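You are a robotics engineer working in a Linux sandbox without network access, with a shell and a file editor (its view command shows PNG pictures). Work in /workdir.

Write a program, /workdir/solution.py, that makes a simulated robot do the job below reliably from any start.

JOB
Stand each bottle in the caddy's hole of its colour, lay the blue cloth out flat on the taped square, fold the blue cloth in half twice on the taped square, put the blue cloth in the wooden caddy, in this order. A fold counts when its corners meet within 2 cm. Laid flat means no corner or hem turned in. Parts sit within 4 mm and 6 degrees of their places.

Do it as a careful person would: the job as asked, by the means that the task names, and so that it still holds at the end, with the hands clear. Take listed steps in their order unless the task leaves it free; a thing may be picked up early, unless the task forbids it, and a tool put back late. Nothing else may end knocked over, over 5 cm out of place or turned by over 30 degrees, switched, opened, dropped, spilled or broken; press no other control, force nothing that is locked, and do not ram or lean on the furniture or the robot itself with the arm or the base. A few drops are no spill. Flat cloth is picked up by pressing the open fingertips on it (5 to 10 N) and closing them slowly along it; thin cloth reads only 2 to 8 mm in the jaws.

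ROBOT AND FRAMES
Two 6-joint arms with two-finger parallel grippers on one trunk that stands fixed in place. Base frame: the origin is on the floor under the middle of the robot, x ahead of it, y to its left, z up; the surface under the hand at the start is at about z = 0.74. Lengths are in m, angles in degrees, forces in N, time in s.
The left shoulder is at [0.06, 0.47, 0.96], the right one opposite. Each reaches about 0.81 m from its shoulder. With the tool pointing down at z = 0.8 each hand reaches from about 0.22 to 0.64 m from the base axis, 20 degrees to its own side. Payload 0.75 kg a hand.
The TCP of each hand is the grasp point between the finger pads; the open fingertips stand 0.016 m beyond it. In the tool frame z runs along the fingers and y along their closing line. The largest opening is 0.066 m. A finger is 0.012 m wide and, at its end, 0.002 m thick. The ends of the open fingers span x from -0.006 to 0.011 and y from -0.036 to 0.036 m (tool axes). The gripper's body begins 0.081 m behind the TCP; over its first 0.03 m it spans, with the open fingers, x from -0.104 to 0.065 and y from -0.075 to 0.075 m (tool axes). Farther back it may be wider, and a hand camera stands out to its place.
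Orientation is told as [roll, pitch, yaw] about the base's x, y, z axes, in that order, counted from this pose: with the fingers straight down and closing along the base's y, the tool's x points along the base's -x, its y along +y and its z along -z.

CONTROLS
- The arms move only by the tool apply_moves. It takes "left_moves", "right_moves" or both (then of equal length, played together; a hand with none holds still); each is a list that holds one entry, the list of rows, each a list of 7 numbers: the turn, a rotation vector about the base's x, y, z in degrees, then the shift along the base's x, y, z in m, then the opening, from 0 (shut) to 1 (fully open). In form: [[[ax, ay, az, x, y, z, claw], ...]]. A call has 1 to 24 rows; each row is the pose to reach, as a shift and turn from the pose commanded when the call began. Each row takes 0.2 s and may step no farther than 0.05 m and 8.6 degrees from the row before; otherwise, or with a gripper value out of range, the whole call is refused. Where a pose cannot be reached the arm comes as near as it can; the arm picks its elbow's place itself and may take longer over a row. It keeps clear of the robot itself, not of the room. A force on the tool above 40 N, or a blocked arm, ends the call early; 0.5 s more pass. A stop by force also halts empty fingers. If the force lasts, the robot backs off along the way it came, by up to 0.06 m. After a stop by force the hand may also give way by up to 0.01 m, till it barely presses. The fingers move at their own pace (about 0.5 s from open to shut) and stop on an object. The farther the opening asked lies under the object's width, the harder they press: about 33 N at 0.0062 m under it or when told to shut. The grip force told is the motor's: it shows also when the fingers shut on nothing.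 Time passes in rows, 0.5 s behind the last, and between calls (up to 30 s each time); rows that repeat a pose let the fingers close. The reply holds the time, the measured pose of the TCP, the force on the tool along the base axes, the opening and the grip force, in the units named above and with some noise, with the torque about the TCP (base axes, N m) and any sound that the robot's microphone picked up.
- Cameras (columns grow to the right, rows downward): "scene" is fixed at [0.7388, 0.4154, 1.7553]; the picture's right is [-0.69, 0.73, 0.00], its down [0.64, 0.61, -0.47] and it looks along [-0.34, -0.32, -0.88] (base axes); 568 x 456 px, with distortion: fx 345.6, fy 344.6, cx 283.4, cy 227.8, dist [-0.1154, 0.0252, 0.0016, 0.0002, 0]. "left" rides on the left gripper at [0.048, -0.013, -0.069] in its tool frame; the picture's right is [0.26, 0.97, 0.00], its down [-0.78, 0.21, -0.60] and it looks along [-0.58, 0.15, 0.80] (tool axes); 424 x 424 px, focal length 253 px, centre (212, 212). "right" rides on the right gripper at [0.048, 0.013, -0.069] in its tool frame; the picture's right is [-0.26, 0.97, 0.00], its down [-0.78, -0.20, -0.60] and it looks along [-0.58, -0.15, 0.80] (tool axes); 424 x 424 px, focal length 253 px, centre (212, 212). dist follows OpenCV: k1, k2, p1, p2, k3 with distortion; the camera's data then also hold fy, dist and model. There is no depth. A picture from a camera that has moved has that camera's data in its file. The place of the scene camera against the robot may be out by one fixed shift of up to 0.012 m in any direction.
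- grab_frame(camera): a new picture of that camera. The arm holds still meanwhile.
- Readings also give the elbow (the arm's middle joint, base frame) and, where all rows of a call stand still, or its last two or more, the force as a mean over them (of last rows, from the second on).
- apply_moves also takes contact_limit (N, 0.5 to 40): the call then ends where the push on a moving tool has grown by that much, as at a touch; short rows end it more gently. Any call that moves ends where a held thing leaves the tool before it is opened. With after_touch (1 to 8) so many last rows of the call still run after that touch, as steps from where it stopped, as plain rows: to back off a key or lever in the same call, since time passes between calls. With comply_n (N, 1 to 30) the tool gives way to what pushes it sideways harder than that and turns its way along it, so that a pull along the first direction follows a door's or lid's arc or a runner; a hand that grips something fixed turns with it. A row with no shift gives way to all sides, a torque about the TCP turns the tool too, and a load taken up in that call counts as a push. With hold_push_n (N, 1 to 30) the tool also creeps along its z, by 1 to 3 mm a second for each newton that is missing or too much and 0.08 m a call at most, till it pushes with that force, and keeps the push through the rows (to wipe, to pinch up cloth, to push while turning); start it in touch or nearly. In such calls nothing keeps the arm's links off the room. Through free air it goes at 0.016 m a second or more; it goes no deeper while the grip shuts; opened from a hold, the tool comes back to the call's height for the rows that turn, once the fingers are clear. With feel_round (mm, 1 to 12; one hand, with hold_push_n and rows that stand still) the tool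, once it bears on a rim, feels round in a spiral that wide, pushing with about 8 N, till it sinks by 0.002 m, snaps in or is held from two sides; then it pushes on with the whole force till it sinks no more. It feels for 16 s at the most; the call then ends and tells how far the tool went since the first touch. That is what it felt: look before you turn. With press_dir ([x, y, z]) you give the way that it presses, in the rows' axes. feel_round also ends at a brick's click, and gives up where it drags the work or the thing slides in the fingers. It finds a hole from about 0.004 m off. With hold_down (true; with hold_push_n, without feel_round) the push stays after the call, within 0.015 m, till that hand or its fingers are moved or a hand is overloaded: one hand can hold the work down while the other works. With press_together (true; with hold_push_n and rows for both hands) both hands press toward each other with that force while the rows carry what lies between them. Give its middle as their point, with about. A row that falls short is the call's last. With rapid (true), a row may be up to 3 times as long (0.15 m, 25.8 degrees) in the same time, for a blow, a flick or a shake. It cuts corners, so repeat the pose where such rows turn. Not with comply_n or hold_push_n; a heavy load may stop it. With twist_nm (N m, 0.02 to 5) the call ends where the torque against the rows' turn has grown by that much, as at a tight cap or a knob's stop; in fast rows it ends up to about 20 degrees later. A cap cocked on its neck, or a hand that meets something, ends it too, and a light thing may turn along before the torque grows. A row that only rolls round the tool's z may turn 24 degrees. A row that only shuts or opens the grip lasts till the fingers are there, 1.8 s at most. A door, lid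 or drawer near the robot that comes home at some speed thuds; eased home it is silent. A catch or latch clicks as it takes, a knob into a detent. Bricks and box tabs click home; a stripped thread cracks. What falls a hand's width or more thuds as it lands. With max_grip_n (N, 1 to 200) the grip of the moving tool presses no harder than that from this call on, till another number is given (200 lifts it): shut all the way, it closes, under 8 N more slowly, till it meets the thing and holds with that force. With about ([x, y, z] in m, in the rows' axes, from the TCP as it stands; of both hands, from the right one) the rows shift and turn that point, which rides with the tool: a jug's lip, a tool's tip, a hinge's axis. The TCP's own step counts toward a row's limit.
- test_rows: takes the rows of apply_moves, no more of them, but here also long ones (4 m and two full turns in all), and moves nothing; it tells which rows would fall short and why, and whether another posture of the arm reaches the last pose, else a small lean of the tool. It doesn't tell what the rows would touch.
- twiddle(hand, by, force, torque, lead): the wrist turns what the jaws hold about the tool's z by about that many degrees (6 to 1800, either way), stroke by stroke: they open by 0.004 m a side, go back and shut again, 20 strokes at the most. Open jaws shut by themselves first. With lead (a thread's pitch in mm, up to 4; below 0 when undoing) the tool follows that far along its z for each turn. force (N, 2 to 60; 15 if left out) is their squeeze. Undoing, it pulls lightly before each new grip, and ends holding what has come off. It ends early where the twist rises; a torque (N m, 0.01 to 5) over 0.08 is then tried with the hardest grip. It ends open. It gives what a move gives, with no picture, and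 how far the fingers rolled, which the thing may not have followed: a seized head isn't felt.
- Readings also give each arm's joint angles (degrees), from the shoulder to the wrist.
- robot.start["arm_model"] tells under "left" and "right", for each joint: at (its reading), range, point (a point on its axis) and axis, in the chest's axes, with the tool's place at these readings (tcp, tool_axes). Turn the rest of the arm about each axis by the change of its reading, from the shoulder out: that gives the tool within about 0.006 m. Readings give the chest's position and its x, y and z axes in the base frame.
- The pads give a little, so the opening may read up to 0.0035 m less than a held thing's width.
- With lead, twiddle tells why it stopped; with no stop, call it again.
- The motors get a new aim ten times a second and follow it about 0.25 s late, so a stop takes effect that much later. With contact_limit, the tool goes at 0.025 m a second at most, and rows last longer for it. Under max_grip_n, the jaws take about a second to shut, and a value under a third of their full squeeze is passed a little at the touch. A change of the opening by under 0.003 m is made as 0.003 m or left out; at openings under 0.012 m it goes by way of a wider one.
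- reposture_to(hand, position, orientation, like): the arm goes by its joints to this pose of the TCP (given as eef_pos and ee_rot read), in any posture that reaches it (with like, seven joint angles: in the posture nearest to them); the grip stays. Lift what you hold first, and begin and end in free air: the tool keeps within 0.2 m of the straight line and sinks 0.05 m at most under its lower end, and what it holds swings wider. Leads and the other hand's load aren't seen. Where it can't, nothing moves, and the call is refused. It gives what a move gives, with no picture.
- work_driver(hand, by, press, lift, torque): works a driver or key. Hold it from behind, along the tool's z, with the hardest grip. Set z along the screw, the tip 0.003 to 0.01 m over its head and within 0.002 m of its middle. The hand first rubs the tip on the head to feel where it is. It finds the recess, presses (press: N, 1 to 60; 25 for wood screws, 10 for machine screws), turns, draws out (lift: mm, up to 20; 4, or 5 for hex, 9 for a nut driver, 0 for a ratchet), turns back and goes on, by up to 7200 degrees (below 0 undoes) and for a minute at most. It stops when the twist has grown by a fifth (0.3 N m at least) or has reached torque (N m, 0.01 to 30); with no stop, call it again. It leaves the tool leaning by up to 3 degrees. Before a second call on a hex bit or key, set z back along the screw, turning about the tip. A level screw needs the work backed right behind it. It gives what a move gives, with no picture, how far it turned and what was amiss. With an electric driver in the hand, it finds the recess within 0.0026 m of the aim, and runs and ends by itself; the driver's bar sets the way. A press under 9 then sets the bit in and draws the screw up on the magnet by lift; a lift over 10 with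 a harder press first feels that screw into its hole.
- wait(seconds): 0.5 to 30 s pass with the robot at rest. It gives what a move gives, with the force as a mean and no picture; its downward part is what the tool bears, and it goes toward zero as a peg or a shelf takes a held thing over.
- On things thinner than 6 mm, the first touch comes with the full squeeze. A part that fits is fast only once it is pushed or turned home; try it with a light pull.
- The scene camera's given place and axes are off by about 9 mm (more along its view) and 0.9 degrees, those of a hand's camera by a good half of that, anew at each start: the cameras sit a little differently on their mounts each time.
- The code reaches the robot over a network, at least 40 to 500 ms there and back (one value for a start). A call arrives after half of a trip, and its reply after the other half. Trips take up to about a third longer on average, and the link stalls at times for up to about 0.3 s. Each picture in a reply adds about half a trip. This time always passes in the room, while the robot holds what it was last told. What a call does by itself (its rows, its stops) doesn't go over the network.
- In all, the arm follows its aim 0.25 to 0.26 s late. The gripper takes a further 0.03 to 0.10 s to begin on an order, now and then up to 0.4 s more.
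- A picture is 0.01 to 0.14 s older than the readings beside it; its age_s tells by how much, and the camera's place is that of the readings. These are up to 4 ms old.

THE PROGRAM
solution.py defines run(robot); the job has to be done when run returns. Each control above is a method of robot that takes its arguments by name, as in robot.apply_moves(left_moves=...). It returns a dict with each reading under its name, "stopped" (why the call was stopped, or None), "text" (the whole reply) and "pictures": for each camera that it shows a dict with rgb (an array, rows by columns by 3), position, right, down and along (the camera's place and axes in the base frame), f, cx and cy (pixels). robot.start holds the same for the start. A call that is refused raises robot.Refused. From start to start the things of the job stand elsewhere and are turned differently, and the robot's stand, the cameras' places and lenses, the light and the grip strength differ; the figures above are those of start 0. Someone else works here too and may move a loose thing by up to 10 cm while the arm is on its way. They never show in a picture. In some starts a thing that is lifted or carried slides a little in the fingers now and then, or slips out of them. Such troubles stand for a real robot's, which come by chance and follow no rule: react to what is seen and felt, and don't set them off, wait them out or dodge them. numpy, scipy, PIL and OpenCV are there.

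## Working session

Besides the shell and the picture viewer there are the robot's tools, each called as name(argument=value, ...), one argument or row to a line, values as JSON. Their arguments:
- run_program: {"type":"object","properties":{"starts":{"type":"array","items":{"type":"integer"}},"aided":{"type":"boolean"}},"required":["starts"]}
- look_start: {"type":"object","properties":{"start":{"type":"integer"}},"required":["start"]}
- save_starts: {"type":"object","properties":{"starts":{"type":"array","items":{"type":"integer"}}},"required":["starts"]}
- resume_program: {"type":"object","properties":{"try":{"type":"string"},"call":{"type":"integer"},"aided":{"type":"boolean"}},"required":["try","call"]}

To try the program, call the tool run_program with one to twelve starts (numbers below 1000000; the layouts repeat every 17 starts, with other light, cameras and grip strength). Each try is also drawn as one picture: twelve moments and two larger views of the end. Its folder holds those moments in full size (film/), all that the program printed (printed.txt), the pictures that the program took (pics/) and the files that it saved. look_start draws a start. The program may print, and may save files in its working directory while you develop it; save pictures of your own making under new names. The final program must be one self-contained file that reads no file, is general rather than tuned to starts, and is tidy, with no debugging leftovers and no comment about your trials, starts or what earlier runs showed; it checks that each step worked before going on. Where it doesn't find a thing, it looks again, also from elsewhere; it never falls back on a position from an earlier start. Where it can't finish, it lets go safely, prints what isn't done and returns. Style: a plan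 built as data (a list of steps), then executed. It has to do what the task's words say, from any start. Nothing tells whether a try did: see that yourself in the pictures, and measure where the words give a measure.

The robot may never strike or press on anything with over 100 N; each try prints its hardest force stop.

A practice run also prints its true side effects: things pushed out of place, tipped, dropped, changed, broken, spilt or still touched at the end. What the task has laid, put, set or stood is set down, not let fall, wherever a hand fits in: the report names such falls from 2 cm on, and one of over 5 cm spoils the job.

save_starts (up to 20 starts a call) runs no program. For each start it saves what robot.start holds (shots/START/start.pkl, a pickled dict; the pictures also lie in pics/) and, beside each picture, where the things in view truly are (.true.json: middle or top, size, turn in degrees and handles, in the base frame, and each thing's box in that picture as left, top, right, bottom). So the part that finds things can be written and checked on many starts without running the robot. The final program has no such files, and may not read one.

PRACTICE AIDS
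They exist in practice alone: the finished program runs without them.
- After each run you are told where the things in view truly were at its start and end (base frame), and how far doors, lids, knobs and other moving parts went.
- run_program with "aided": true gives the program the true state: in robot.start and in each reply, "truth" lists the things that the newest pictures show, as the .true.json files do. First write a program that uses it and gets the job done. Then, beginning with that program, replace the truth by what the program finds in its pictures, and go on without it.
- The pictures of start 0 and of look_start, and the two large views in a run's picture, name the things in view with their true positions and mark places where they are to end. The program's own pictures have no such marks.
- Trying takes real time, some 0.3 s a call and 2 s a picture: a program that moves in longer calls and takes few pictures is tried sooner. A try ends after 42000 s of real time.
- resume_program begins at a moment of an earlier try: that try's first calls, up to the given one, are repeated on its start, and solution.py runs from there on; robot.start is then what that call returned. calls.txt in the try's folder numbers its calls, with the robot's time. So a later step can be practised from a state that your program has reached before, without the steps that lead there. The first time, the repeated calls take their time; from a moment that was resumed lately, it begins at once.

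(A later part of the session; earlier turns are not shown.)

```bash
cd /workdir/dev; cat m5_cloth.py | head -420
```

```text
# ---------------------------------------------------------------- handling the cloth

TIME_LIMIT = 3500.0
HOVER, HANG = 0.09, 0.37
PRESS, FIRM_PRESS, CLOTH_GRIP = 7.0, 15.0, 16.0
LEANS = (0, 8, 16, 24, 32, -8, -16)
# A pinch leaves a crease, and a creased corner curls: so the cloth is taken this far from its corners.
OFF_CORNER, HEM_BITE, TIP_BITE, CORNER_BITE = 0.035, 0.028, 0.03, 0.034
# A ridge is pinched up that far from the cloth's edge and that wide; the later ones are tried after a miss.
RIDGES = ((0.02, 0.039), (0.028, 0.046), (0.02, 0.054))
DOUBLE_RIDGES = ((0.009, 0.052), (0.007, 0.046), (0.009, 0.06))
# How thick a pinch of both layers of the halved cloth reads.
BOTH_LAYERS = (0.0029, 0.007)
# How far its fold is drawn ahead as it is lifted, so that the hems arch; the later ones are tried after a miss.
ARCH_DRAWS = (0.0, 0.02, 0.04)
# The ways over the table's edge for the whole and for the folded cloth: how far in from that edge, and how high.
LONG_DRAW = ((-0.03, 0.245), (-0.012, 0.21), (0.05, 0.112), (0.112, 0.068), (0.242, 0.043))
SHORT_DRAW = ((-0.03, 0.085), (-0.023, 0.037), (0.02, 0.034), (0.047, 0.028), (0.098, 0.021))
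# The first fold is laid down turned by so much, so that both arms reach the second.
FOLD_HEADING = -22.0
# The way into the tray, told from its middle: x, y, height, and the wrist's tilt ahead and away from the bottles.
# It curves in from the tray's far side, which turns the trailing cloth so that it fits between the walls.
TOWPATH = ((0.034, 0.277, 0.025, 15, 0), (0.068, 0.226, 0.028, 20, 0), (0.067, 0.163, 0.034, 20, 0), (0.06, 0.138, 0.055, 20, 0),
           (0.046, 0.094, 0.06, 20, 0), (0.017, 0.028, 0.052, 10, 10), (-0.02, -0.041, 0.03, 0, 22), (-0.023, -0.046, 0.016, 0, 22))
TOW_LEVER = 0.095
# How far the robot's platform stands out from its middle, and how high over the table.
PLATFORM = (0.178, 0.095)
# Where the left hand goes to look for the cloth, and the right hand likewise: place and heading.
SEARCH = (((-0.05, 0.3), 0), ((-0.05, 0.12), -30), ((-0.08, 0.5), 40))


class Miss(Trouble):
    """A pinch has not caught the cloth as it should."""


class Folded(NamedTuple):
    """The outline of a well folded cloth. Layers that do not meet make it larger and less square."""

    parts: tuple
    excess: float
    gaps: tuple
    fill: float


HALVED = Folded((2, 1), 0.004, (0.0135, 0.02, 0.02, 0.0135), 0.94)
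QUARTERED = Folded((2, 2), 0.0085, (0.0108,) * 4, 0.942)
STOWED = Folded((2, 2), 0.007, (0.017,) * 4, 0.936)
# How far a loose corner of the halved cloth may stand up.
LOOSE_CORNER = 0.0145
LOOSE_CORNER = 0.05  #dev


def overlooking(hand):
    return to([-0.08, SIDE[hand] * 0.21, TABLE + 0.35], tool(-SIDE[hand] * 90, 10), 1.0)


def tilted(R, way, degrees):
    """The axes R with the wrist swung toward the heading way."""
    return exp_rot(np.radians(degrees) * np.r_[along(way + 90), 0]) @ R


class Pinch:
    """Where and how a hand presses its open fingertips down, inset from a place on the cloth's edge."""

    def __init__(self, arm, edge, outward, inset, opening, yaw, lean, layers):
        self.arm, self.hand, self.edge, self.outward, self.inset = arm, arm.name, edge, outward, inset
        self.opening, self.yaw, self.lean, self.layers = opening, yaw, lean, layers
        self.R, self.vertex, self.berth = tool(yaw, lean), None, 0.0
        # How hard it presses, how far the hand follows the outer finger, and how thick the catch may read.
        self.force, self.sweep, self.catch = PRESS, 0.0, (0.0, JAW)

    @property
    def place(self):
        return self.edge - self.inset * self.outward

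    @property
    def bite(self):
        return self.inset + self.opening / 2

    @cached_property
    def shape(self):
        return hand_shape(at(self.place), self.R, self.opening)

    @property
    def awkwardness(self):
        return abs(self.lean) / 20 + max(0.0, abs(wrap(self.yaw - self.arm.facing(self.place))) - 100) / 40


class EdgePinch(Pinch):
    """One fingertip on the table beside the cloth's edge, the other bite inside it. sense: which finger is outside."""

    def __init__(self, arm, edge, outward, bite, sense, lean, layers=1, vertex=None, margin=0.02):
        opening = min(JAW, bite + margin)
        super().__init__(arm, edge, outward, bite - opening / 2, opening, heading(outward) - 90 * sense, lean, layers)
        self.R, self.vertex = tilted(self.R, heading(outward), 1 + layers), vertex


class RidgePinch(Pinch):
    """Both fingertips on the cloth, on either side of a line that is to become a fold."""

    def __init__(self, arm, edge, outward, ridge, yaw, lean, layers=1):
        super().__init__(arm, edge, outward, *ridge, yaw, lean, layers)
        self.berth = 0.02
        if layers > 1:
            self.catch = BOTH_LAYERS


def easiest(pinches):
    if not pinches:
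        raise Trouble("the cloth is out of reach")
    return min(pinches, key=lambda pinch: pinch.awkwardness)


class Carry:
    """The hands that hold the cloth, moved as one. way: the heading across the held edge or ridge."""

    def __init__(self, arms, way, stretch=0.0):
        self.middle, self.way = np.mean([arm.aim[0][:2] for arm in arms], 0), way
        self.holds = {}
        for arm in arms:
            offset = np.r_[arm.aim[0][:2] - self.middle, 0]
            self.holds[arm.name] = offset + stretch / 2 * unit(offset), arm.aim[1]

    def leg(self, middle, height, way, tilt=0.0, step=0.025, claw=None, span=1.0):
        """span: the share of their distance that the hands keep."""
        turn = exp_rot(np.radians(way - self.way) * UP)
        return leg(step, **{hand: to(at(middle, height) + span * turn @ offset, tilted(turn @ R, way, tilt), claw)
                            for hand, (offset, R) in self.holds.items()})

    def hoist(self, height, goal, way, tilt=0.0):
        """The legs that lift the cloth till it hangs free, and swing it round to a place."""
        shares = np.linspace(0, 1, 5)
        return [self.leg(self.middle, 0.5 * height, self.way),
                *(self.leg(self.middle + s * (goal - self.middle), height, self.way + s * (way - self.way), s * tilt) for s in shares),
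                leg(rows=4, **{hand: to() for hand in self.holds})]


class Cloth:
    """Both hands' work on the cloth."""

    def __init__(self, rig, bottles):
        self.rig, self.bottles, self.arms = rig, bottles, rig.arms
        self.chance = np.random.default_rng(0)
        self.chance = np.random.default_rng(START)  #dev
        self.seen, self.seen_at, self.flat_sides = None, None, CLOTH
        # How far its corners were seen not to lie flat, and those that were bent back since it was laid out.
        self.flaws, self.bent = None, []
        # In a row: pinches that caught nothing, attempts to open it up, spreads, and spreads that came out nearly flat.
        self.misses, self.openings, self.spreads, self.near_misses = 0, 0, 0, 0

    @property
    def leniency(self):
        """How much more than at first a result may be off, once the time is running out."""
        return 0.006 * max(0.0, 1 - (TIME_LIMIT - self.rig.time) / 700)

    # Looking.

    def outline(self):
        """The cloth on and around the square, seen anew if a hand has moved since."""
        if self.seen_at != self.rig.moves:
            self.move(leg(**{hand: overlooking(hand) for hand in HANDS}), leg(rows=2, left=to(), right=to()))
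            self.seen, self.seen_at, self.flaws = Outline([self.rig.look(hand) for hand in HANDS]), self.rig.moves, None
            report_cloth(self.seen)  #dev
        return self.seen

    def corner_flaws(self):
        """How far each corner stands up or is turned in, as a look from low across the cloth shows it."""
        outline = self.outline()
        if self.flaws is None:
            self.move(leg(**{h: to(at(outline.centre + [0, SIDE[h] * 0.06], 0.1), tool(-SIDE[h] * 90, 55)) for h in HANDS}),
                      leg(rows=2, left=to(), right=to()))
            views = [self.rig.look(hand) for hand in HANDS]
            self.flaws = np.array([outline.flaw(corner, views[corner // 2]) for corner in range(4)])
            SPY.log[-1]["tag"], SPY.log[-2]["tag"] = "lowr", "lowl"; report_corners(outline, views, self.flaws)  #dev
            self.move(leg(**{hand: overlooking(hand) for hand in HANDS}))
            self.seen_at = self.rig.moves
        return self.flaws

    def unruly_corners(self):
        """The corners of the spread cloth that do not lie flat."""
        return [corner for corner, flaw in enumerate(self.corner_flaws()) if flaw > 0.01 + 0.002 * self.bent.count(corner) + self.leniency]

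    def find(self):
        """The cloth wherever it lies."""
        heap = Outline([self.rig.look("scene")], (0.05, 0.0), 0.65)
        for place, yaw in SEARCH:
            if heap.area > HEAP_AREA:
                break
            self.move(leg(**{h: to(at(np.array(place) * [1, SIDE[h]], 0.35), tool(SIDE[h] * yaw), 1.0) for h in HANDS}),
                      leg(left=to(), right=to()))
            heap = max((Outline([self.rig.look(h)], (0.05, 0.0), 0.65) for h in HANDS), key=lambda found: found.area)
        if heap.area < HEAP_AREA:
            raise Trouble("the blue cloth is not to be seen")
        return heap

    def aim_anew(self, pinch):
        """Corrects a pinch by a look from close above."""
        near = Outline([self.rig.look(pinch.hand)], pinch.place, 0.16)
        SPY.log[-1]["tag"] = "hover"  #dev
        if pinch.vertex is not None:
            shifts = [v.place - pinch.vertex.place for v in near.vertices if v.outward @ pinch.vertex.outward > 0.8]
            shift = min(shifts, key=np.linalg.norm, default=np.ones(2))
            if np.linalg.norm(shift) < 0.018:
                pinch.edge = pinch.edge + shift
                say("   vertex shift", pinch.hand, np.round(shift * 1000, 1))  #dev
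                return
        steps = np.arange(0.025, -0.025, -0.001)
        inside = [step for step in steps if near.found and near.depth(pinch.edge + step * pinch.outward) > 0]
        say("   edge shift", pinch.hand, np.round(inside[:1], 3))  #dev
        if not inside or inside[0] == steps[0]:
            raise Trouble("the cloth's edge is not where it was")
        pinch.edge = pinch.edge + inside[0] * pinch.outward

    # Pinching.

    def feasible(self, pinches):
        """Those of the pinches that the arm can make clear of the robot's platform, the caddy and its bottles."""
        return [pinch for pinch in pinches if pinch.place[0] > TABLE_EDGE + 0.02 and self.is_clear(pinch.shape)
                and all(pinch.arm.reaches(at(pinch.place, height), pinch.R) for height in (0, 0.04))]

    def edge_pinches(self, hand, edge, outward, bite, sense, **more):
        return self.feasible(EdgePinch(self.arms[hand], edge, outward, bite, sense, lean, **more) for lean in LEANS)

    def is_clear(self, shape):
        caddy, low = self.bottles.caddy, shape[shape[:, 2] < TABLE + RIM + 0.008, :2]
        if shape[shape[:, 2] < TABLE + PLATFORM[1], 0].min() < self.rig.calibration.stand()[0][0] + PLATFORM[0]:
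            return False
        return self.bottles.clearance(shape) > 0.012 and (caddy.in_tray(low, -0.008).all() or not caddy.covers(low, 0.008).any())

    def holds(self, hand):
        return self.arms[hand].claw < 0.01 and self.arms[hand].opening > 0.0004

    def check_holds(self, hands):
        if not all(self.holds(hand) for hand in hands):
            raise Trouble("the cloth is not in the fingers")

    def approach(self, *pinches):
        """Goes over the places to pinch and looks at them again."""
        self.move(leg(**{p.hand: to(at(p.place + p.berth * p.outward, HOVER), p.R, 1.0) for p in pinches}),
                  leg(**{p.hand: to() for p in pinches}))
        for pinch in pinches:
            self.aim_anew(pinch)

    def move(self, *legs, free=True, **options):
        """Plays the legs with cloth in the fingers, and goes on where the robot takes its settling for a loss."""
        paths = self.rig.route(legs)
        for _ in range(4):
            try:
                return self.rig.follow(paths, free, **options)
            except Stopped as stop:
                if "left the tool" not in str(stop):
                    raise
            gaps = sum(cdist([self.arms[hand].aim[0]], [waypoint[0] for waypoint in path])[0] for hand, path in paths.items())
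            paths = {hand: path[-1 - gaps[::-1].argmin():] for hand, path in paths.items()}
        raise Trouble("the cloth keeps slipping")

    def take(self, *pinches):
        """Presses the open fingertips down, shuts them slowly and lifts a little."""
        hands = [pinch.hand for pinch in pinches]

        def goals(height=0.0, shut=0.0, push=None):
            floors = {p: p.layers * LAYER / 2 + CADDY_FLOOR * self.bottles.caddy.in_tray(p.place) for p in pinches}
            return {p.hand: to(at(p.place - p.sweep * shut * p.opening / 2 * p.outward, floors[p] + height), p.R,
                               (1 - shut) * p.opening / JAW, push[p.hand] if push else 0.0) for p in pinches}

        self.misses += 1
        self.move(leg(0.03, **goals(0.02)), leg(0.01, **goals(0.007)))
        self.rig.settle(hands, 0.0015)
        self.move(leg(**goals()), free=False)
        push = self.rig.press({p.hand: p.force for p in pinches})
        start = {p.hand: (p.arm.pose()[0], p.arm.force[2]) for p in pinches}  #dev
        narrow = 1 - 0.013 / pinches[0].opening
        self.move(leg(rows=5, **goals(0.0, narrow, push)), free=False, max_grip_n=200)
        light = {p.hand: push[p.hand] * PRESS / p.force for p in pinches}
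        for share in (1.0, 0.5, 0.0):
            shut = goals(0.0, 1.0, {hand: share * light[hand] for hand in hands})
            self.move(leg(**shut), leg(rows=2, **shut), free=False, max_grip_n=CLOTH_GRIP)
            if all(p.arm.opening < 0.003 + p.layers * LAYER for p in pinches):
                break
            say("   reshut", [p.arm.opening for p in pinches])  #dev
        for p in pinches:  #dev
            say("   shut", p.hand, "lean", p.lean, "op", round(p.arm.opening * 1000, 1), "grip", p.arm.grip, "off", np.round((start[p.hand][0] - at(p.place)) * 1000, 1), "slid", np.round((p.arm.pose()[0] - start[p.hand][0])[:2] * 1000, 1), "F", start[p.hand][1], p.arm.force[2])  #dev
        if not all(self.holds(p.hand) and p.catch[0] < p.arm.opening < p.catch[1] for p in pinches):
            self.move(leg(rows=2, **goals(0.0, narrow)), leg(rows=3, **goals(0.0, narrow, light)), leg(rows=5, **goals(push=light)),
                      leg(**goals(push=light)), leg(0.015, **goals(0.03)), free=False)
            raise Miss("the fingers have not caught the cloth")
        self.move(leg(0.012, rows=2, **{h: to(at(self.arms[h].pose()[0], 0.026), claw=0.0) for h in hands}))
        for pinch in pinches:  #dev
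            TUNE["pics"] and (self.rig.look(pinch.hand, "up"), report_hold(pinch))  #dev
        self.check_holds(hands)
        self.misses = 0

    def let_go(self, hands):
        """Opens the fingers a little and draws them off the cloth, the way they point."""
        def drawn(back, rise, more):
            return {h: to(self.arms[h].aim[0] - back * self.arms[h].pose()[1][:, 2] + rise * UP,
                          claw=(self.arms[h].opening + more) / JAW) for h in hands}

        say("   set", cloth_mm(), spread_of(), "tilt", [np.round(np.degrees(np.arcsin(self.arms[h].pose()[1][:2, 2]))).tolist() for h in hands])  #dev
        self.move(leg(rows=2, **drawn(0, 0.002, 0.012)), leg(**{h: to() for h in hands}), leg(0.012, **drawn(0.035, 0.002, 0.012)),
                  leg(0.03, **drawn(0.05, 0.06, 0.028)), free=False)

    def heap_on_square(self, hand):
        """Carries the cloth that hangs from one hand to the square, and draws it out there."""
        mirror = [1, SIDE[hand]]
        self.move(leg(0.03, **{hand: to(at(self.arms[hand].aim[0], 0.3))}), leg(**{OTHER[hand]: resting(OTHER[hand])}),
                  leg(**{hand: to(at(np.array([-0.1, -0.05]) * mirror, 0.27), tool(-45 * SIDE[hand]))}),
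                  leg(0.035, **{hand: to(at(np.array([0.03, 0.05]) * mirror, 0.05))}),
                  leg(0.03, **{hand: to(at(np.array([0.07, 0.08]) * mirror, 0.02))}))
        self.let_go([hand])

    def set_free(self):
        """Lays down what the hands still hold, and lifts them off."""
        holding = [hand for hand in HANDS if self.holds(hand)]
        places = {hand: self.arms[hand].aim[0] for hand in HANDS}
        empty = {h: to(at(places[h], max(0.14, places[h][2] - TABLE)), claw=1.0) for h in HANDS if h not in holding}
        if empty:
            self.move(leg(rows=2, **{h: to(claw=max(self.arms[h].claw, 0.5)) for h in empty}), leg(0.03, **empty))
        if len(holding) == 1:
            self.move(leg(**{h: to(at(places[h], max(0.25, places[h][2] - TABLE))) for h in empty}), leg(**{h: resting(h) for h in empty}))
        if len(holding) == 1 and (places[holding[0]][2] > TABLE + 0.1 or (np.abs(places[holding[0]][:2]) > SQUARE_HALF).any()):
            self.heap_on_square(holding[0])
        elif holding:
            middle = np.mean([places[h][:2] for h in holding], 0)
            shift = (np.clip(middle, -0.08, 0.08) - middle) * (len(holding) - 1)
            try:
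                self.move(leg(0.03, **{h: to(places[h] + np.r_[shift / 2, 0]) for h in holding}),
                          leg(0.03, **{h: to(at(places[h][:2] + shift, 0.015)) for h in holding}), free=False)
            except Stopped:
                self.let_go(holding[:1])
                raise
            self.let_go(holding)

    def draw_in(self, carry, stations, y, tilt):
        """Lets the hanging cloth down beyond the table's edge and draws it in; the edge smooths its lower corners."""
        self.check_holds(HANDS)
        return [carry.leg([TABLE_EDGE + x, y], height, 0, tilt, 0.008 + stations[-1][0] / 14) for x, height in stations]

    # Bringing it to the square.

    def middle_pinch(self, heap, whim):
        """A pinch with both fingertips on the cloth, as near its middle as may be. whim: a shift and a turn off that."""
        spots = [spot for spot in grid(heap.centre, 0.16, 0.02) if heap.depth(spot) > 0.012]
        for spot in sorted(spots, key=lambda spot: dist(spot, heap.centre + whim[:2])):
            arm = self.arms[HANDS[int(spot[1] < 0)]]
            for turn in (0, -45, 45):
                yaw = arm.facing(spot) + whim[2] + turn
                options = self.feasible(Pinch(arm, spot, along(yaw + 90), 0.0, JAW, yaw, lean, 3) for lean in LEANS)
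                if options:
                    return easiest(options)
        raise Trouble("the cloth is out of reach")

    def fetch(self):
        """Takes the cloth by its middle and lays it on the square."""
        whim = self.chance.uniform(-1, 1, 3) * [0.03, 0.03, 80] * (self.misses > 0)
        pinch = self.middle_pinch(self.find(), whim)
        for height in (0.22, 0.14):
            hand = pinch.hand
            self.move(leg(**{hand: to(at(pinch.place, height), pinch.R, 1.0), OTHER[hand]: resting(OTHER[hand])}),
                      leg(**{hand: to()}))
            heap = Outline([self.rig.look(hand)], pinch.place, 0.22)
            if not heap.found:
                raise Trouble("the cloth is not where it was")
            pinch = self.middle_pinch(heap, whim)
        if self.misses or self.bottles.caddy.in_tray(pinch.place):
            pinch.force = FIRM_PRESS
        say("FETCH", pinch.hand, pinch.place)  #dev
        self.move(leg(**{pinch.hand: to(at(pinch.place, HOVER), pinch.R, 1.0)}))
        self.take(pinch)
        self.heap_on_square(pinch.hand)

    # Opening it up.

    def trail(self, hand):
        """Lets the cloth hang from one hand and draws it out across the square; the other hand then looks."""
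        other, side = OTHER[hand], SIDE[hand]
        start, end = np.array([-0.18, -0.14 * side]), np.array([0.11, 0.17 * side])
        way = unit(end - start)
        R = tool(heading(way) - 90 * side)
        self.move(leg(**{hand: to(at((self.arms[hand].aim[0][:2] + start) / 2, 0.25)), other: resting(other)}),
                  leg(**{hand: to(at(start, HANG), R)}), leg(rows=3, **{hand: to()}),
                  leg(0.035, **{hand: to(at(end - 0.11 * way, 0.04))}), leg(0.03, **{hand: to(at(end, 0.02))}))
        self.check_holds([hand])
        self.move(leg(**{other: overlooking(other)}), leg(**{other: to()}))
        outline = Outline([self.rig.look(other)])
        SPY.log[-1]["tag"] = "trail"  #dev
        return outline

    def tip_pinches(self, hand, vertex):
        """The pinches at a pointed place, each with how little it is liked."""
        return [(pinch.awkwardness + abs(turn) / 25 + 1.5 * (sense != SIDE[hand]), pinch) for turn, sense in product((0, -25, 25), (1, -1))
                for pinch in self.edge_pinches(hand, vertex.place, along(heading(vertex.outward) + turn), TIP_BITE, sense, vertex=vertex)]

    def first_hold(self, outline):
        """The pinch at the likeliest corner; the more often that has led nowhere, the more is left to chance."""
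        doubts = {vertex: min(vertex.unlike_corner, 6.0) + self.openings ** 2 * self.chance.random() for vertex in outline.vertices}
        options = [(doubts[vertex] + cost / 2 + self.chance.random(), pinch) for vertex in sorted(doubts, key=doubts.get)[:5]
                   for hand in HANDS for cost, pinch in self.tip_pinches(hand, vertex)]
        return min(options, key=lambda option: option[0], default=(0, None))[1]

    def second_hold(self, holder, outline):
        """Where the free hand takes the trailing cloth, and how long the trail is."""
        p, R = holder.pose()
        length = np.linalg.norm(outline.points - p[:2], axis=1).max() if outline.found else 0.0
        options = []
        for vertex in outline.vertices:
            span, flaw = dist(vertex.place, p[:2]), min(vertex.unlike_corner, 4.0) / 2
            dislike = flaw + 60 * (length - span)
            if length > 0.29:
                dislike = min(dislike + 1.5, 2 * flaw + 60 * max(0.0, span - 0.265) + 100 * max(0.0, 0.21 - span))
            if dislike < 6:
                options += [(dislike + cost / 3, pinch) for cost, pinch in self.tip_pinches(OTHER[holder.name], vertex)
                            if cdist(pinch.shape, hand_shape(p, R)).min() > 0.035]
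        if not options:
            raise Trouble("the trailing cloth shows no tip to take")
        return min(options, key=lambda option: option[0])[1], length

    def open_up(self, held):
        """Passes the cloth from hand to hand by its lowest tip till both hold it far apart, and lays it out."""
        say("OPEN UP", held.hand, np.round(held.edge, 3), round(held.vertex.unlike_corner, 1))  #dev
```

```bash
cd /workdir/dev; sed -n 420,700p m5_cloth.py; cat m6_plan.py
```

```text
        say("OPEN UP", held.hand, np.round(held.edge, 3), round(held.vertex.unlike_corner, 1))  #dev
        self.move(leg(**{OTHER[held.hand]: resting(OTHER[held.hand])}))
        self.approach(held)
        self.take(held)
        for passes in range(4):
            second, length = self.second_hold(held.arm, self.trail(held.hand))
            report_hold(held); say("TRAIL", round(length, 3), (np.round(second.edge, 3), round(dist(second.edge, held.arm.pose()[0][:2]), 3), round(second.vertex.angle), round(second.vertex.unlike_corner, 1)))  #dev
            self.approach(second)
            try:
                self.take(second)
            except Miss:
                say("   second hold missed")  #dev
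                if self.misses > 1 or passes == 3:
                    raise
                self.move(leg(0.03, **{second.hand: to(at(second.place, HOVER))}))
                continue
            if length > 0.24 or passes == 3:
                break
            self.let_go([held.hand])
            held = second
        carry = self.hang_taut(dict.fromkeys(HANDS, tool(0)), 0.36)
        # Held far apart it hangs short and need not be drawn far. It is slackened, or it would spring aside when let go.
        end = np.interp(dist(*(arm.pose()[0] for arm in self.arms.values())), (0.26, 0.3), (0.11, 0.055))
        self.move(*self.draw_in(carry, LONG_DRAW, 0.0, 0), carry.leg([end, 0], 0.03, 0, span=0.95), free=False)
        self.let_go(HANDS)

    def hang_taut(self, axes, widest):
        """Lets the cloth hang between both hands beyond the table's edge, and draws them apart till it is taut."""
        arms = self.arms
        left, right = (arms[h].pose()[0][:2] for h in HANDS)
        width, turn, goal = dist(left, right) - 0.01, wrap(heading(left - right) - 90), np.array([TABLE_EDGE - 0.025, 0.0])

        def pair(middle, height, share=1.0):
            goals = {}
            for h in HANDS:
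                p = at(middle + SIDE[h] * width / 2 * along(90 + (1 - share) * turn), height)
                spin = arms[h].yaw_of(at(goal), axes[h]) - arms[h].yaw_of(*arms[h].aim)
                goals[h] = to(p, between((*arms[h].aim, 0, 0), (p, axes[h], 0, 0), [share], spin)[0][1])
            return goals

        self.move(leg(0.03, **pair((left + right) / 2, 0.14, 0.0)), leg(**pair((left + right) / 4 + 0.3 * goal, 0.24, 0.5)),
                  leg(**pair(0.6 * goal, 0.3)), leg(**pair(goal, 0.29)))
        while width < widest:
            self.check_holds(HANDS)
            width += 0.012
            self.move(leg(rows=2, **pair(goal, 0.29)), free=False)
            reached = dist(*(arms[h].pose()[0] for h in HANDS))
            say("   stretch", round(width, 3), round(reached, 3), [arms[h].force.tolist() for h in HANDS], [arms[h].opening for h in HANDS])  #dev
            if reached < width - 0.009:
                return Carry(arms.values(), 0, reached - 0.001 - width)
        return Carry(arms.values(), 0)

    def hem_pinches(self, first, second):
        """The best two pinches for the hem that runs anticlockwise between two corners, with how little they are liked; or None."""
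        outward, options = along(heading(second - first) - 90), []
        for hand, (corner, other) in zip(HANDS, sorted(permutations((first, second)), key=lambda ends: -ends[0][1])):
            inward = unit(other - corner)
            edge, sense = corner + OFF_CORNER * inward, 1 if wrap(heading(outward) - heading(inward)) > 0 else -1
            options.append(self.edge_pinches(hand, edge, outward, HEM_BITE, sense))
        pairs = [(sum(abs(pinch.lean - 16) / 30 for pinch in pair), pair) for pair in product(*options)
                 if cdist(pair[0].shape, pair[1].shape).min() > 0.045]
        return min(pairs, key=lambda option: option[0], default=None)

    def best_hem(self, outline):
        """The two pinches for the likeliest hem that the hands can take, or None."""
        options = []
        for doubt, first, second in sorted(outline.hems(), key=lambda hem: hem[0])[:6]:
            best = self.hem_pinches(first.place, second.place)
            say("  hem", round(doubt, 1), np.round(first.place, 3), np.round(second.place, 3), best and (round(best[0], 1), [p.lean for p in best[1]]))  #dev
            if best:
                # Laid out by its far hem once more, the cloth would come to lie just as it does.
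                same = self.spreads > 0 and best[1][0].outward[0] > 0.7
                options.append((doubt + best[0] / 2 + 3 * same + (1 + self.spreads) * self.chance.random(), best[1]))
        return min(options, key=lambda option: option[0], default=(0, None))[1]

    def spread(self, pair):
        """Takes the cloth by the ends of one hem and lays it out."""
        say("SPREAD", round(OFF_CORNER * 1000), "bite", pair[0].bite, "sense", round(wrap(pair[0].yaw - heading(pair[0].outward)) / -90), "force", pair[0].force, [np.round(p.edge, 3) for p in pair])  #dev
        self.approach(*pair)
        self.take(*pair)
        carry = self.hang_taut({p.hand: tool(-90 * SIDE[p.hand], max(p.lean, 8)) for p in pair}, 0.277 - 2 * OFF_CORNER)
        depth = np.clip(CLOTH.sum() - dist(*(arm.pose()[0] for arm in self.arms.values())) - 2 * OFF_CORNER, *CLOTH)
        end = depth - CLOTH.mean() / 2 - pair[0].bite - 0.005
        self.move(*self.draw_in(carry, LONG_DRAW, 0.0, 25), carry.leg([end - 0.008, 0], 0.045, 0, 25, 0.02),
                  carry.leg([end, 0], 0.035, 0, 25, 0.012), free=False)
        say("   set", cloth_mm(), spread_of(), "tilt", [np.round(np.degrees(np.arcsin(self.arms[h].pose()[1][:2, 2]))).tolist() for h in HANDS])  #dev
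        # The fingers open on their way ahead, or the pinched hem would fall back onto the cloth.
        self.move(carry.leg([end + 0.014, 0], 0.031, 0, 20, claw=0.35), carry.leg([end + 0.042, 0], 0.022, 0, 5, 0.016),
                  carry.leg([end + 0.042, 0], 0.09, 0, 0, 0.035), free=False)

    def uncurl(self, corner):
        """Strokes a corner out and bends it the other way, by drawing it up into a low ridge between the fingertips."""
        place, outward = self.outline().apex(corner)
        self.bent.append(corner)
        pinch = easiest(self.feasible(Pinch(arm, place, outward, 0.023, 0.034, heading(outward) - 90 * sense, lean, 1)
                                      for arm, sense, lean in product(self.arms.values(), (1, -1), LEANS)))
        hand, share = pinch.hand, 0.4 + 0.15 * self.bent.count(corner)
        middle = pinch.place + 0.0045 * np.sign(pinch.lean) * along(pinch.yaw)
        say("UNCURL", corner, hand, "lean", pinch.lean, "share", share)  #dev

        def goal(inset, height, shut=0.0, push=0.0):
            return {hand: to(at(middle - inset * outward, height), pinch.R, (1 - shut) * pinch.opening / JAW, push)}

        self.move(leg(**{OTHER[hand]: resting(OTHER[hand])}), leg(**goal(0.034, 0.1)), leg(0.025, **goal(0.034, 0.009)))
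        self.rig.settle([hand])
        self.move(leg(0.01, **goal(0.002, 0.005)), leg(**goal(0, 0.001)), free=False)
        push = self.rig.press({hand: 4.0})[hand]
        self.move(leg(rows=3, **goal(0, 0.001, share, push)), leg(rows=4, **goal(0, 0.001, share, push)),
                  leg(rows=3, **goal(0, 0.001, 0, push)), leg(**goal(0, 0.001, 0, push)),
                  leg(0.015, **goal(0, 0.03)), leg(**goal(0, 0.1)), free=False, max_grip_n=200)

    def is_laid_out(self):
        """Whether the whole cloth lies in one layer on the square, but for the tips of its corners."""
        outline, slack = self.outline(), 0.007 + 0.001 * min(self.near_misses, 3) + self.leniency / 3
        return outline.found and outline.is_spread(slack) and outline.gaps.max() < 0.027 and outline.is_on_square()

    def is_flat(self):
        flat = self.is_laid_out() and not self.unruly_corners()
        if flat:
            self.flat_sides = self.outline().sides
        return flat

    def flatten(self):
        """Does the next thing toward a cloth that lies flat on the square."""
        outline = self.outline()
        if self.is_laid_out() and all(self.bent.count(corner) < 2 for corner in self.unruly_corners()):
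            return self.uncurl(self.unruly_corners()[0])
        self.bent = []
        if not outline.is_mostly_on_square():
            return self.fetch()
        self.near_misses += outline.is_spread(0.015)
        promising = (self.spreads < 4 or outline.is_spread(0.015)) and outline.area > 0.42 * CLOTH.prod()
        hem = promising and self.best_hem(outline)
        self.spreads = self.spreads + 1 if hem else 0
        held = not hem and self.openings < 5 and self.first_hold(outline)
        self.openings = self.openings + 1 if held else 0
        return self.spread(hem) if hem else self.open_up(held) if held else self.fetch()

    # Folding: the line of the fold is pinched up and lifted, so that the two halves hang together.

    def first_fold_place(self):
        """Where the middle of the halved cloth is to lie: on the square, and within the right arm's reach."""
        place, arm = np.array([-0.055, -0.022]), self.arms["right"]
        beyond = arm.overreach(at(place + 0.044 * along(FOLD_HEADING)), tool(FOLD_HEADING, -8)) + 0.004
        return place - np.clip(beyond, 0.0, 0.03) * along(arm.facing(place))

    def fold_once(self):
        say("FOLD 1", "Q"); SPY.fold_at = SPY.n  #dev
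        outline, ridge = self.outline(), RIDGES[self.misses % len(RIDGES)]
        near_right, far_right, far_left, near_left = outline.box
        left, right = (near_left + far_left) / 2, (near_right + far_right) / 2
        across = unit(left - right)
        pair = (RidgePinch(self.arms["left"], left, across, ridge, heading(-across), 16),
                RidgePinch(self.arms["right"], right, -across, ridge, heading(across), 16))
        self.approach(*pair)
        self.take(*pair)
        self.spreads, self.near_misses, self.bent = 0, 0, []
        carry, on = Carry(self.arms.values(), heading(across) - 90, 0.004), np.array([TABLE_EDGE + 0.11, -0.025])
        end = self.first_fold_place() + (outline.sides[0] / 4 - ridge[1] / 2 + 0.004) * along(FOLD_HEADING)
        self.move(*carry.hoist(0.14, np.array([TABLE_EDGE - 0.033, on[1]]), 0, 25))
        self.move(*self.draw_in(carry, SHORT_DRAW, on[1], 25),
                  *(carry.leg(on + s * (end - on), 0.02, s * FOLD_HEADING, 25, 0.018) for s in (0.3, 0.6, 0.94)),
                  carry.leg(end, 0.008, FOLD_HEADING, 25, 0.008), free=False)
        self.let_go(HANDS)

    def is_folded(self, outline, state):
        if not outline.found:
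            return False
        excess = np.sort(outline.sides) - np.sort(self.flat_sides / state.parts)
        np.abs(excess).max() < 0.03 and say("   excess", state.parts, np.round(excess * 1000, 1), "fill", round(outline.area / outline.sides.prod(), 3), "gaps", np.round(outline.gaps * 1000, 1))  #dev
        return (np.abs(excess).max() < state.excess + self.leniency and (outline.gaps - self.leniency < state.gaps).all()
                and outline.area > (state.fill - 4 * self.leniency) * outline.sides.prod())

    def is_halved(self):
        outline = self.outline()
        self.is_folded(outline, Folded((2, 1), 0.008, 0.025, 0.9)) and self.corner_flaws()  #dev
        return (self.is_folded(outline, HALVED) and (np.abs(outline.centre) < SQUARE_HALF - 0.06).all()
                and self.corner_flaws()[[0, 3]].max() < LOOSE_CORNER + self.leniency)

    def take_arch(self, place, way):
        """The right hand lifts the fold till the hems arch, and the left hand shuts on both of them."""
        left, right = self.arms["left"], self.arms["right"]
        fold = right.aim[0][:2]
        for draw in ARCH_DRAWS:
            say("   draw", draw)  #dev
            self.move(leg(0.015, right=to(at(fold + draw * way, 0.05)), left=to(at(place + (draw - 0.015) * way, 0.08))),
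                      leg(0.015, left=to(at(place + draw * way, 0.01))), leg(left=to()))
            self.rig.settle(["left"], 0.003, 0.004)
            TUNE["pics"] and self.rig.look("left", "open"); say("   open", cloth_mm(), np.round((left.pose()[0] - left.aim[0]) * 1000, 1), left.force)  #dev
            self.move(leg(rows=4, left=to(claw=0.3)), free=False, max_grip_n=200)
            for _ in range(2):
                self.move(leg(left=to(claw=0.0)), leg(rows=2, left=to()), free=False, max_grip_n=CLOTH_GRIP)
                if left.opening < BOTH_LAYERS[1]:
                    break
                say("   reshut", left.opening)  #dev
            TUNE["pics"] and self.rig.look("left", "shut"); say("   arch", round(left.opening * 1000, 1), left.grip, round(right.opening * 1000, 1), cloth_mm(), spread_of())  #dev
            if BOTH_LAYERS[0] < left.opening < BOTH_LAYERS[1]:
                return
            self.move(leg(rows=3, left=to(claw=1.0)), leg(left=to()), free=False, max_grip_n=200)
        raise Miss("the fingers have not caught both hems")

    def fold_twice(self):
        """The right hand lifts the middle of the first fold; the two hems rise into one arch, which the left hand takes."""
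        outline, left, right = self.outline(), self.arms["left"], self.arms["right"]
        middles = (outline.box + np.roll(outline.box, 1, 0)) / 2
        ends = middles[::2] if dist(*middles[::2]) < dist(*middles[1::2]) else middles[1::2]
        hems, fold = sorted(ends, key=lambda end: end @ [1, -1])
        way, ridge = unit(fold - hems), DOUBLE_RIDGES[self.misses % len(DOUBLE_RIDGES)]
        for lean in (-8, -4, 0, 4, 8):
            pinch = RidgePinch(right, fold, way, ridge, heading(way), lean, 2)
            if right.reaches(at(pinch.place), pinch.R):
                break
        say("FOLD 2", np.round(hems, 3), np.round(fold, 3), round(heading(way)), "lean", lean, "ridge", ridge, {})  #dev
        self.move(leg(left=to(at(hems - 0.04 * way, 0.12), tool(heading(way), 32), 1.0)))
        self.approach(pinch)
        self.take(pinch)
        self.take_arch(right.pose()[0][:2] - (dist(hems, fold) - 0.024 - pinch.inset) * way, way)
        level = right.aim[0] - dist(left.pose()[0], right.pose()[0]) * np.r_[way, 0]
        self.move(leg(0.015, left=to(level, tool(heading(way), 18)), right=to(R=tool(heading(way), -12))))
        self.check_holds(HANDS)
        carry = Carry(self.arms.values(), heading(-way) - 90, 0.002)
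        self.move(*carry.hoist(0.145, np.array([TABLE_EDGE - 0.033, 0.0]), 0, 25))
        TUNE["pics"] and self.rig.look("left", "hang"); say("   hang", round(left.opening * 1000, 1), round(right.opening * 1000, 1), cloth_mm(), spread_of())  #dev
        SHORT_DRAW = globals()["SHORT_DRAW"]  #dev
        if TUNE["pics"] and self.chance.random() < 0.5:  #dev
            self.move(*self.draw_in(carry, SHORT_DRAW, 0.0, 25)[:2], free=False); self.rig.look("left", "dip"); SHORT_DRAW = SHORT_DRAW[2:]  #dev
            say("   dip", cloth_mm(), np.round((left.pose()[0] - at([0, 0])) * 1000), left.force, right.force)  #dev
        self.move(*self.draw_in(carry, SHORT_DRAW, 0.0, 25), carry.leg([-0.006, 0], 0.022, 0, 25, 0.018),
                  carry.leg([0, 0], 0.011, 0, 25, 0.008), free=False)
        self.let_go(HANDS)

    def is_quartered(self):
        self.is_folded(self.outline(), Folded((2, 2), 0.014, 0.02, 0.9)) and TUNE['low'] and self.corner_flaws()  #dev
        return self.is_folded(self.outline(), QUARTERED)

    # Putting it away.

    def tow(self, arm, way, path):
        """The legs that drag the cloth along a path by one corner; the hand turns with the cloth as it trails behind."""
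        carry, here, legs = Carry([arm], way), np.r_[arm.aim[0][:2], arm.aim[0][2] - TABLE, 0, 0], []
        for goal in path:
            steps = int(np.ceil(dist(here[:3], goal[:3]) / 0.016))
            stride = (goal - here) / steps
            for _ in range(steps):
                here, way = here + stride, heading(TOW_LEVER * along(way) + stride[:2])
                p, R, _, _ = carry.leg(here[:2], here[2], way, here[3])[0][arm.name]
                legs.append(leg(**{arm.name: to(p, tilted(R, way + 90, here[4]))}))
        return legs

    def stow(self):
        """Takes the folded cloth by the corner where its folds meet, and draws it over the caddy's rim into the tray."""
        say("STOW")  #dev
        outline = self.outline()
        corner, outward = outline.box[1], along(outline.skew - 45)
        vertex = next((vertex for vertex in outline.vertices if dist(vertex.place, corner) < 0.015), None)
        self.move(leg(left=resting("left")))
        self.bottles.find_caddy_again()
        caddy, bite = self.bottles.caddy, CORNER_BITE + 0.005 * (self.misses % 3)
        pinch = easiest(self.edge_pinches("right", vertex.place if vertex else corner, outward, bite, -1,
                                          layers=4, vertex=vertex, margin=0.01))
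        pinch.sweep, pinch.catch = 1.0, (0.0025, JAW)
        self.approach(pinch)
        self.take(pinch)
        legs = self.tow(pinch.arm, heading(outward),
                        [np.r_[caddy.tray + x * along(caddy.yaw) + y * along(caddy.yaw + 90), rest] for x, y, *rest in TOWPATH])
        self.move(*legs[:len(legs) // 2])
        TUNE["pics"] and (self.rig.look("right", "hangr"), say("   hang", cloth_mm(), spread_of()))  #dev
        self.check_holds(["right"])
        self.move(*legs[len(legs) // 2:], free=False)
        self.let_go(["right"])

    def is_stowed(self):
        """Whether the cloth lies in the tray, and is still folded as it was."""
        if self.seen_at == self.rig.moves and self.outline().is_mostly_on_square():
            return False
        caddy = self.bottles.caddy
        views = [self.bottles.look_from(caddy.tray - 0.06 * along(yaw), 0.26, yaw) for yaw in (caddy.yaw - 90, caddy.yaw + 90)]
        outline = Outline(views, caddy.tray, 0.2, CADDY_FLOOR + LAYER)
        SPY.log[-1]["tag"], SPY.log[-2]["tag"] = "end", "end2"; say("END", cloth_mm(), spread_of(), outline.found and (np.round(outline.sides, 3), np.round(outline.gaps, 3)))  #dev
        return self.is_folded(outline, STOWED) and caddy.in_tray(outline.points, 0.012).all()
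# ---------------------------------------------------------------- the plan

class Step(NamedTuple):
    """One part of the job. act is repeated till is_done sees its result; set_free tidies up after a mishap."""

    name: str
    is_done: Callable
    act: Callable
    set_free: Callable
    tries: int
    # Whether the step can only begin on what the one before it has left.
    builds_on_last: bool = False


def make_plan(rig):
    bottles = Bottles(rig)
    cloth = Cloth(rig, bottles)
    return [
        Step("find the taped square", rig.has_bearings, rig.get_bearings, rig.rest, 3),
        Step("stand each bottle in its hole", bottles.all_stand, bottles.stand_next, bottles.set_free, 20),
        Step("lay the cloth flat on the square", cloth.is_flat, cloth.flatten, cloth.set_free, 60),
        Step("fold the cloth in half", cloth.is_halved, cloth.fold_once, cloth.set_free, 18, True),
        Step("fold the cloth in half again", cloth.is_quartered, cloth.fold_twice, cloth.set_free, 30, True),
        Step("put the cloth in the caddy", cloth.is_stowed, cloth.stow, cloth.set_free, 12, True),
        Step("take the hands clear", rig.is_resting, rig.rest, rig.rest, 2),
    ]


def execute(plan, mishaps, in_time):
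    """Works through the plan, going back where an earlier result is lost; gives the steps left undone."""
    index, tries = 0, [0] * len(plan)
    while index < len(plan):
        step = plan[index]
        try:
            if step.is_done():
                say("DONE", step.name); SPY.save()  #dev
                index += 1
                continue
            if step.builds_on_last and not plan[index - 1].is_done():
                index -= 1
                continue
            if tries[index] >= step.tries or not in_time():
                break
            step.act()
        except mishaps as mishap:
            print(f"{step.name}: {mishap}")
            say("MISHAP", step.name, mishap)  #dev
            for _ in range(3):
                with suppress(*mishaps):
                    step.set_free()
                    break
        tries[index] += 1
        if tries[index] > step.tries:
            break
    return plan[index:]


def run(robot):
    rig, mishaps = Rig(robot), (Trouble, robot.Refused)
    undone = execute(make_plan(rig), mishaps, lambda: rig.time < TIME_LIMIT)
    if undone:
        with suppress(*mishaps):
            rig.rest()
    print("Not done: " + "; ".join(step.name for step in undone) if undone else "All steps are done.")
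```

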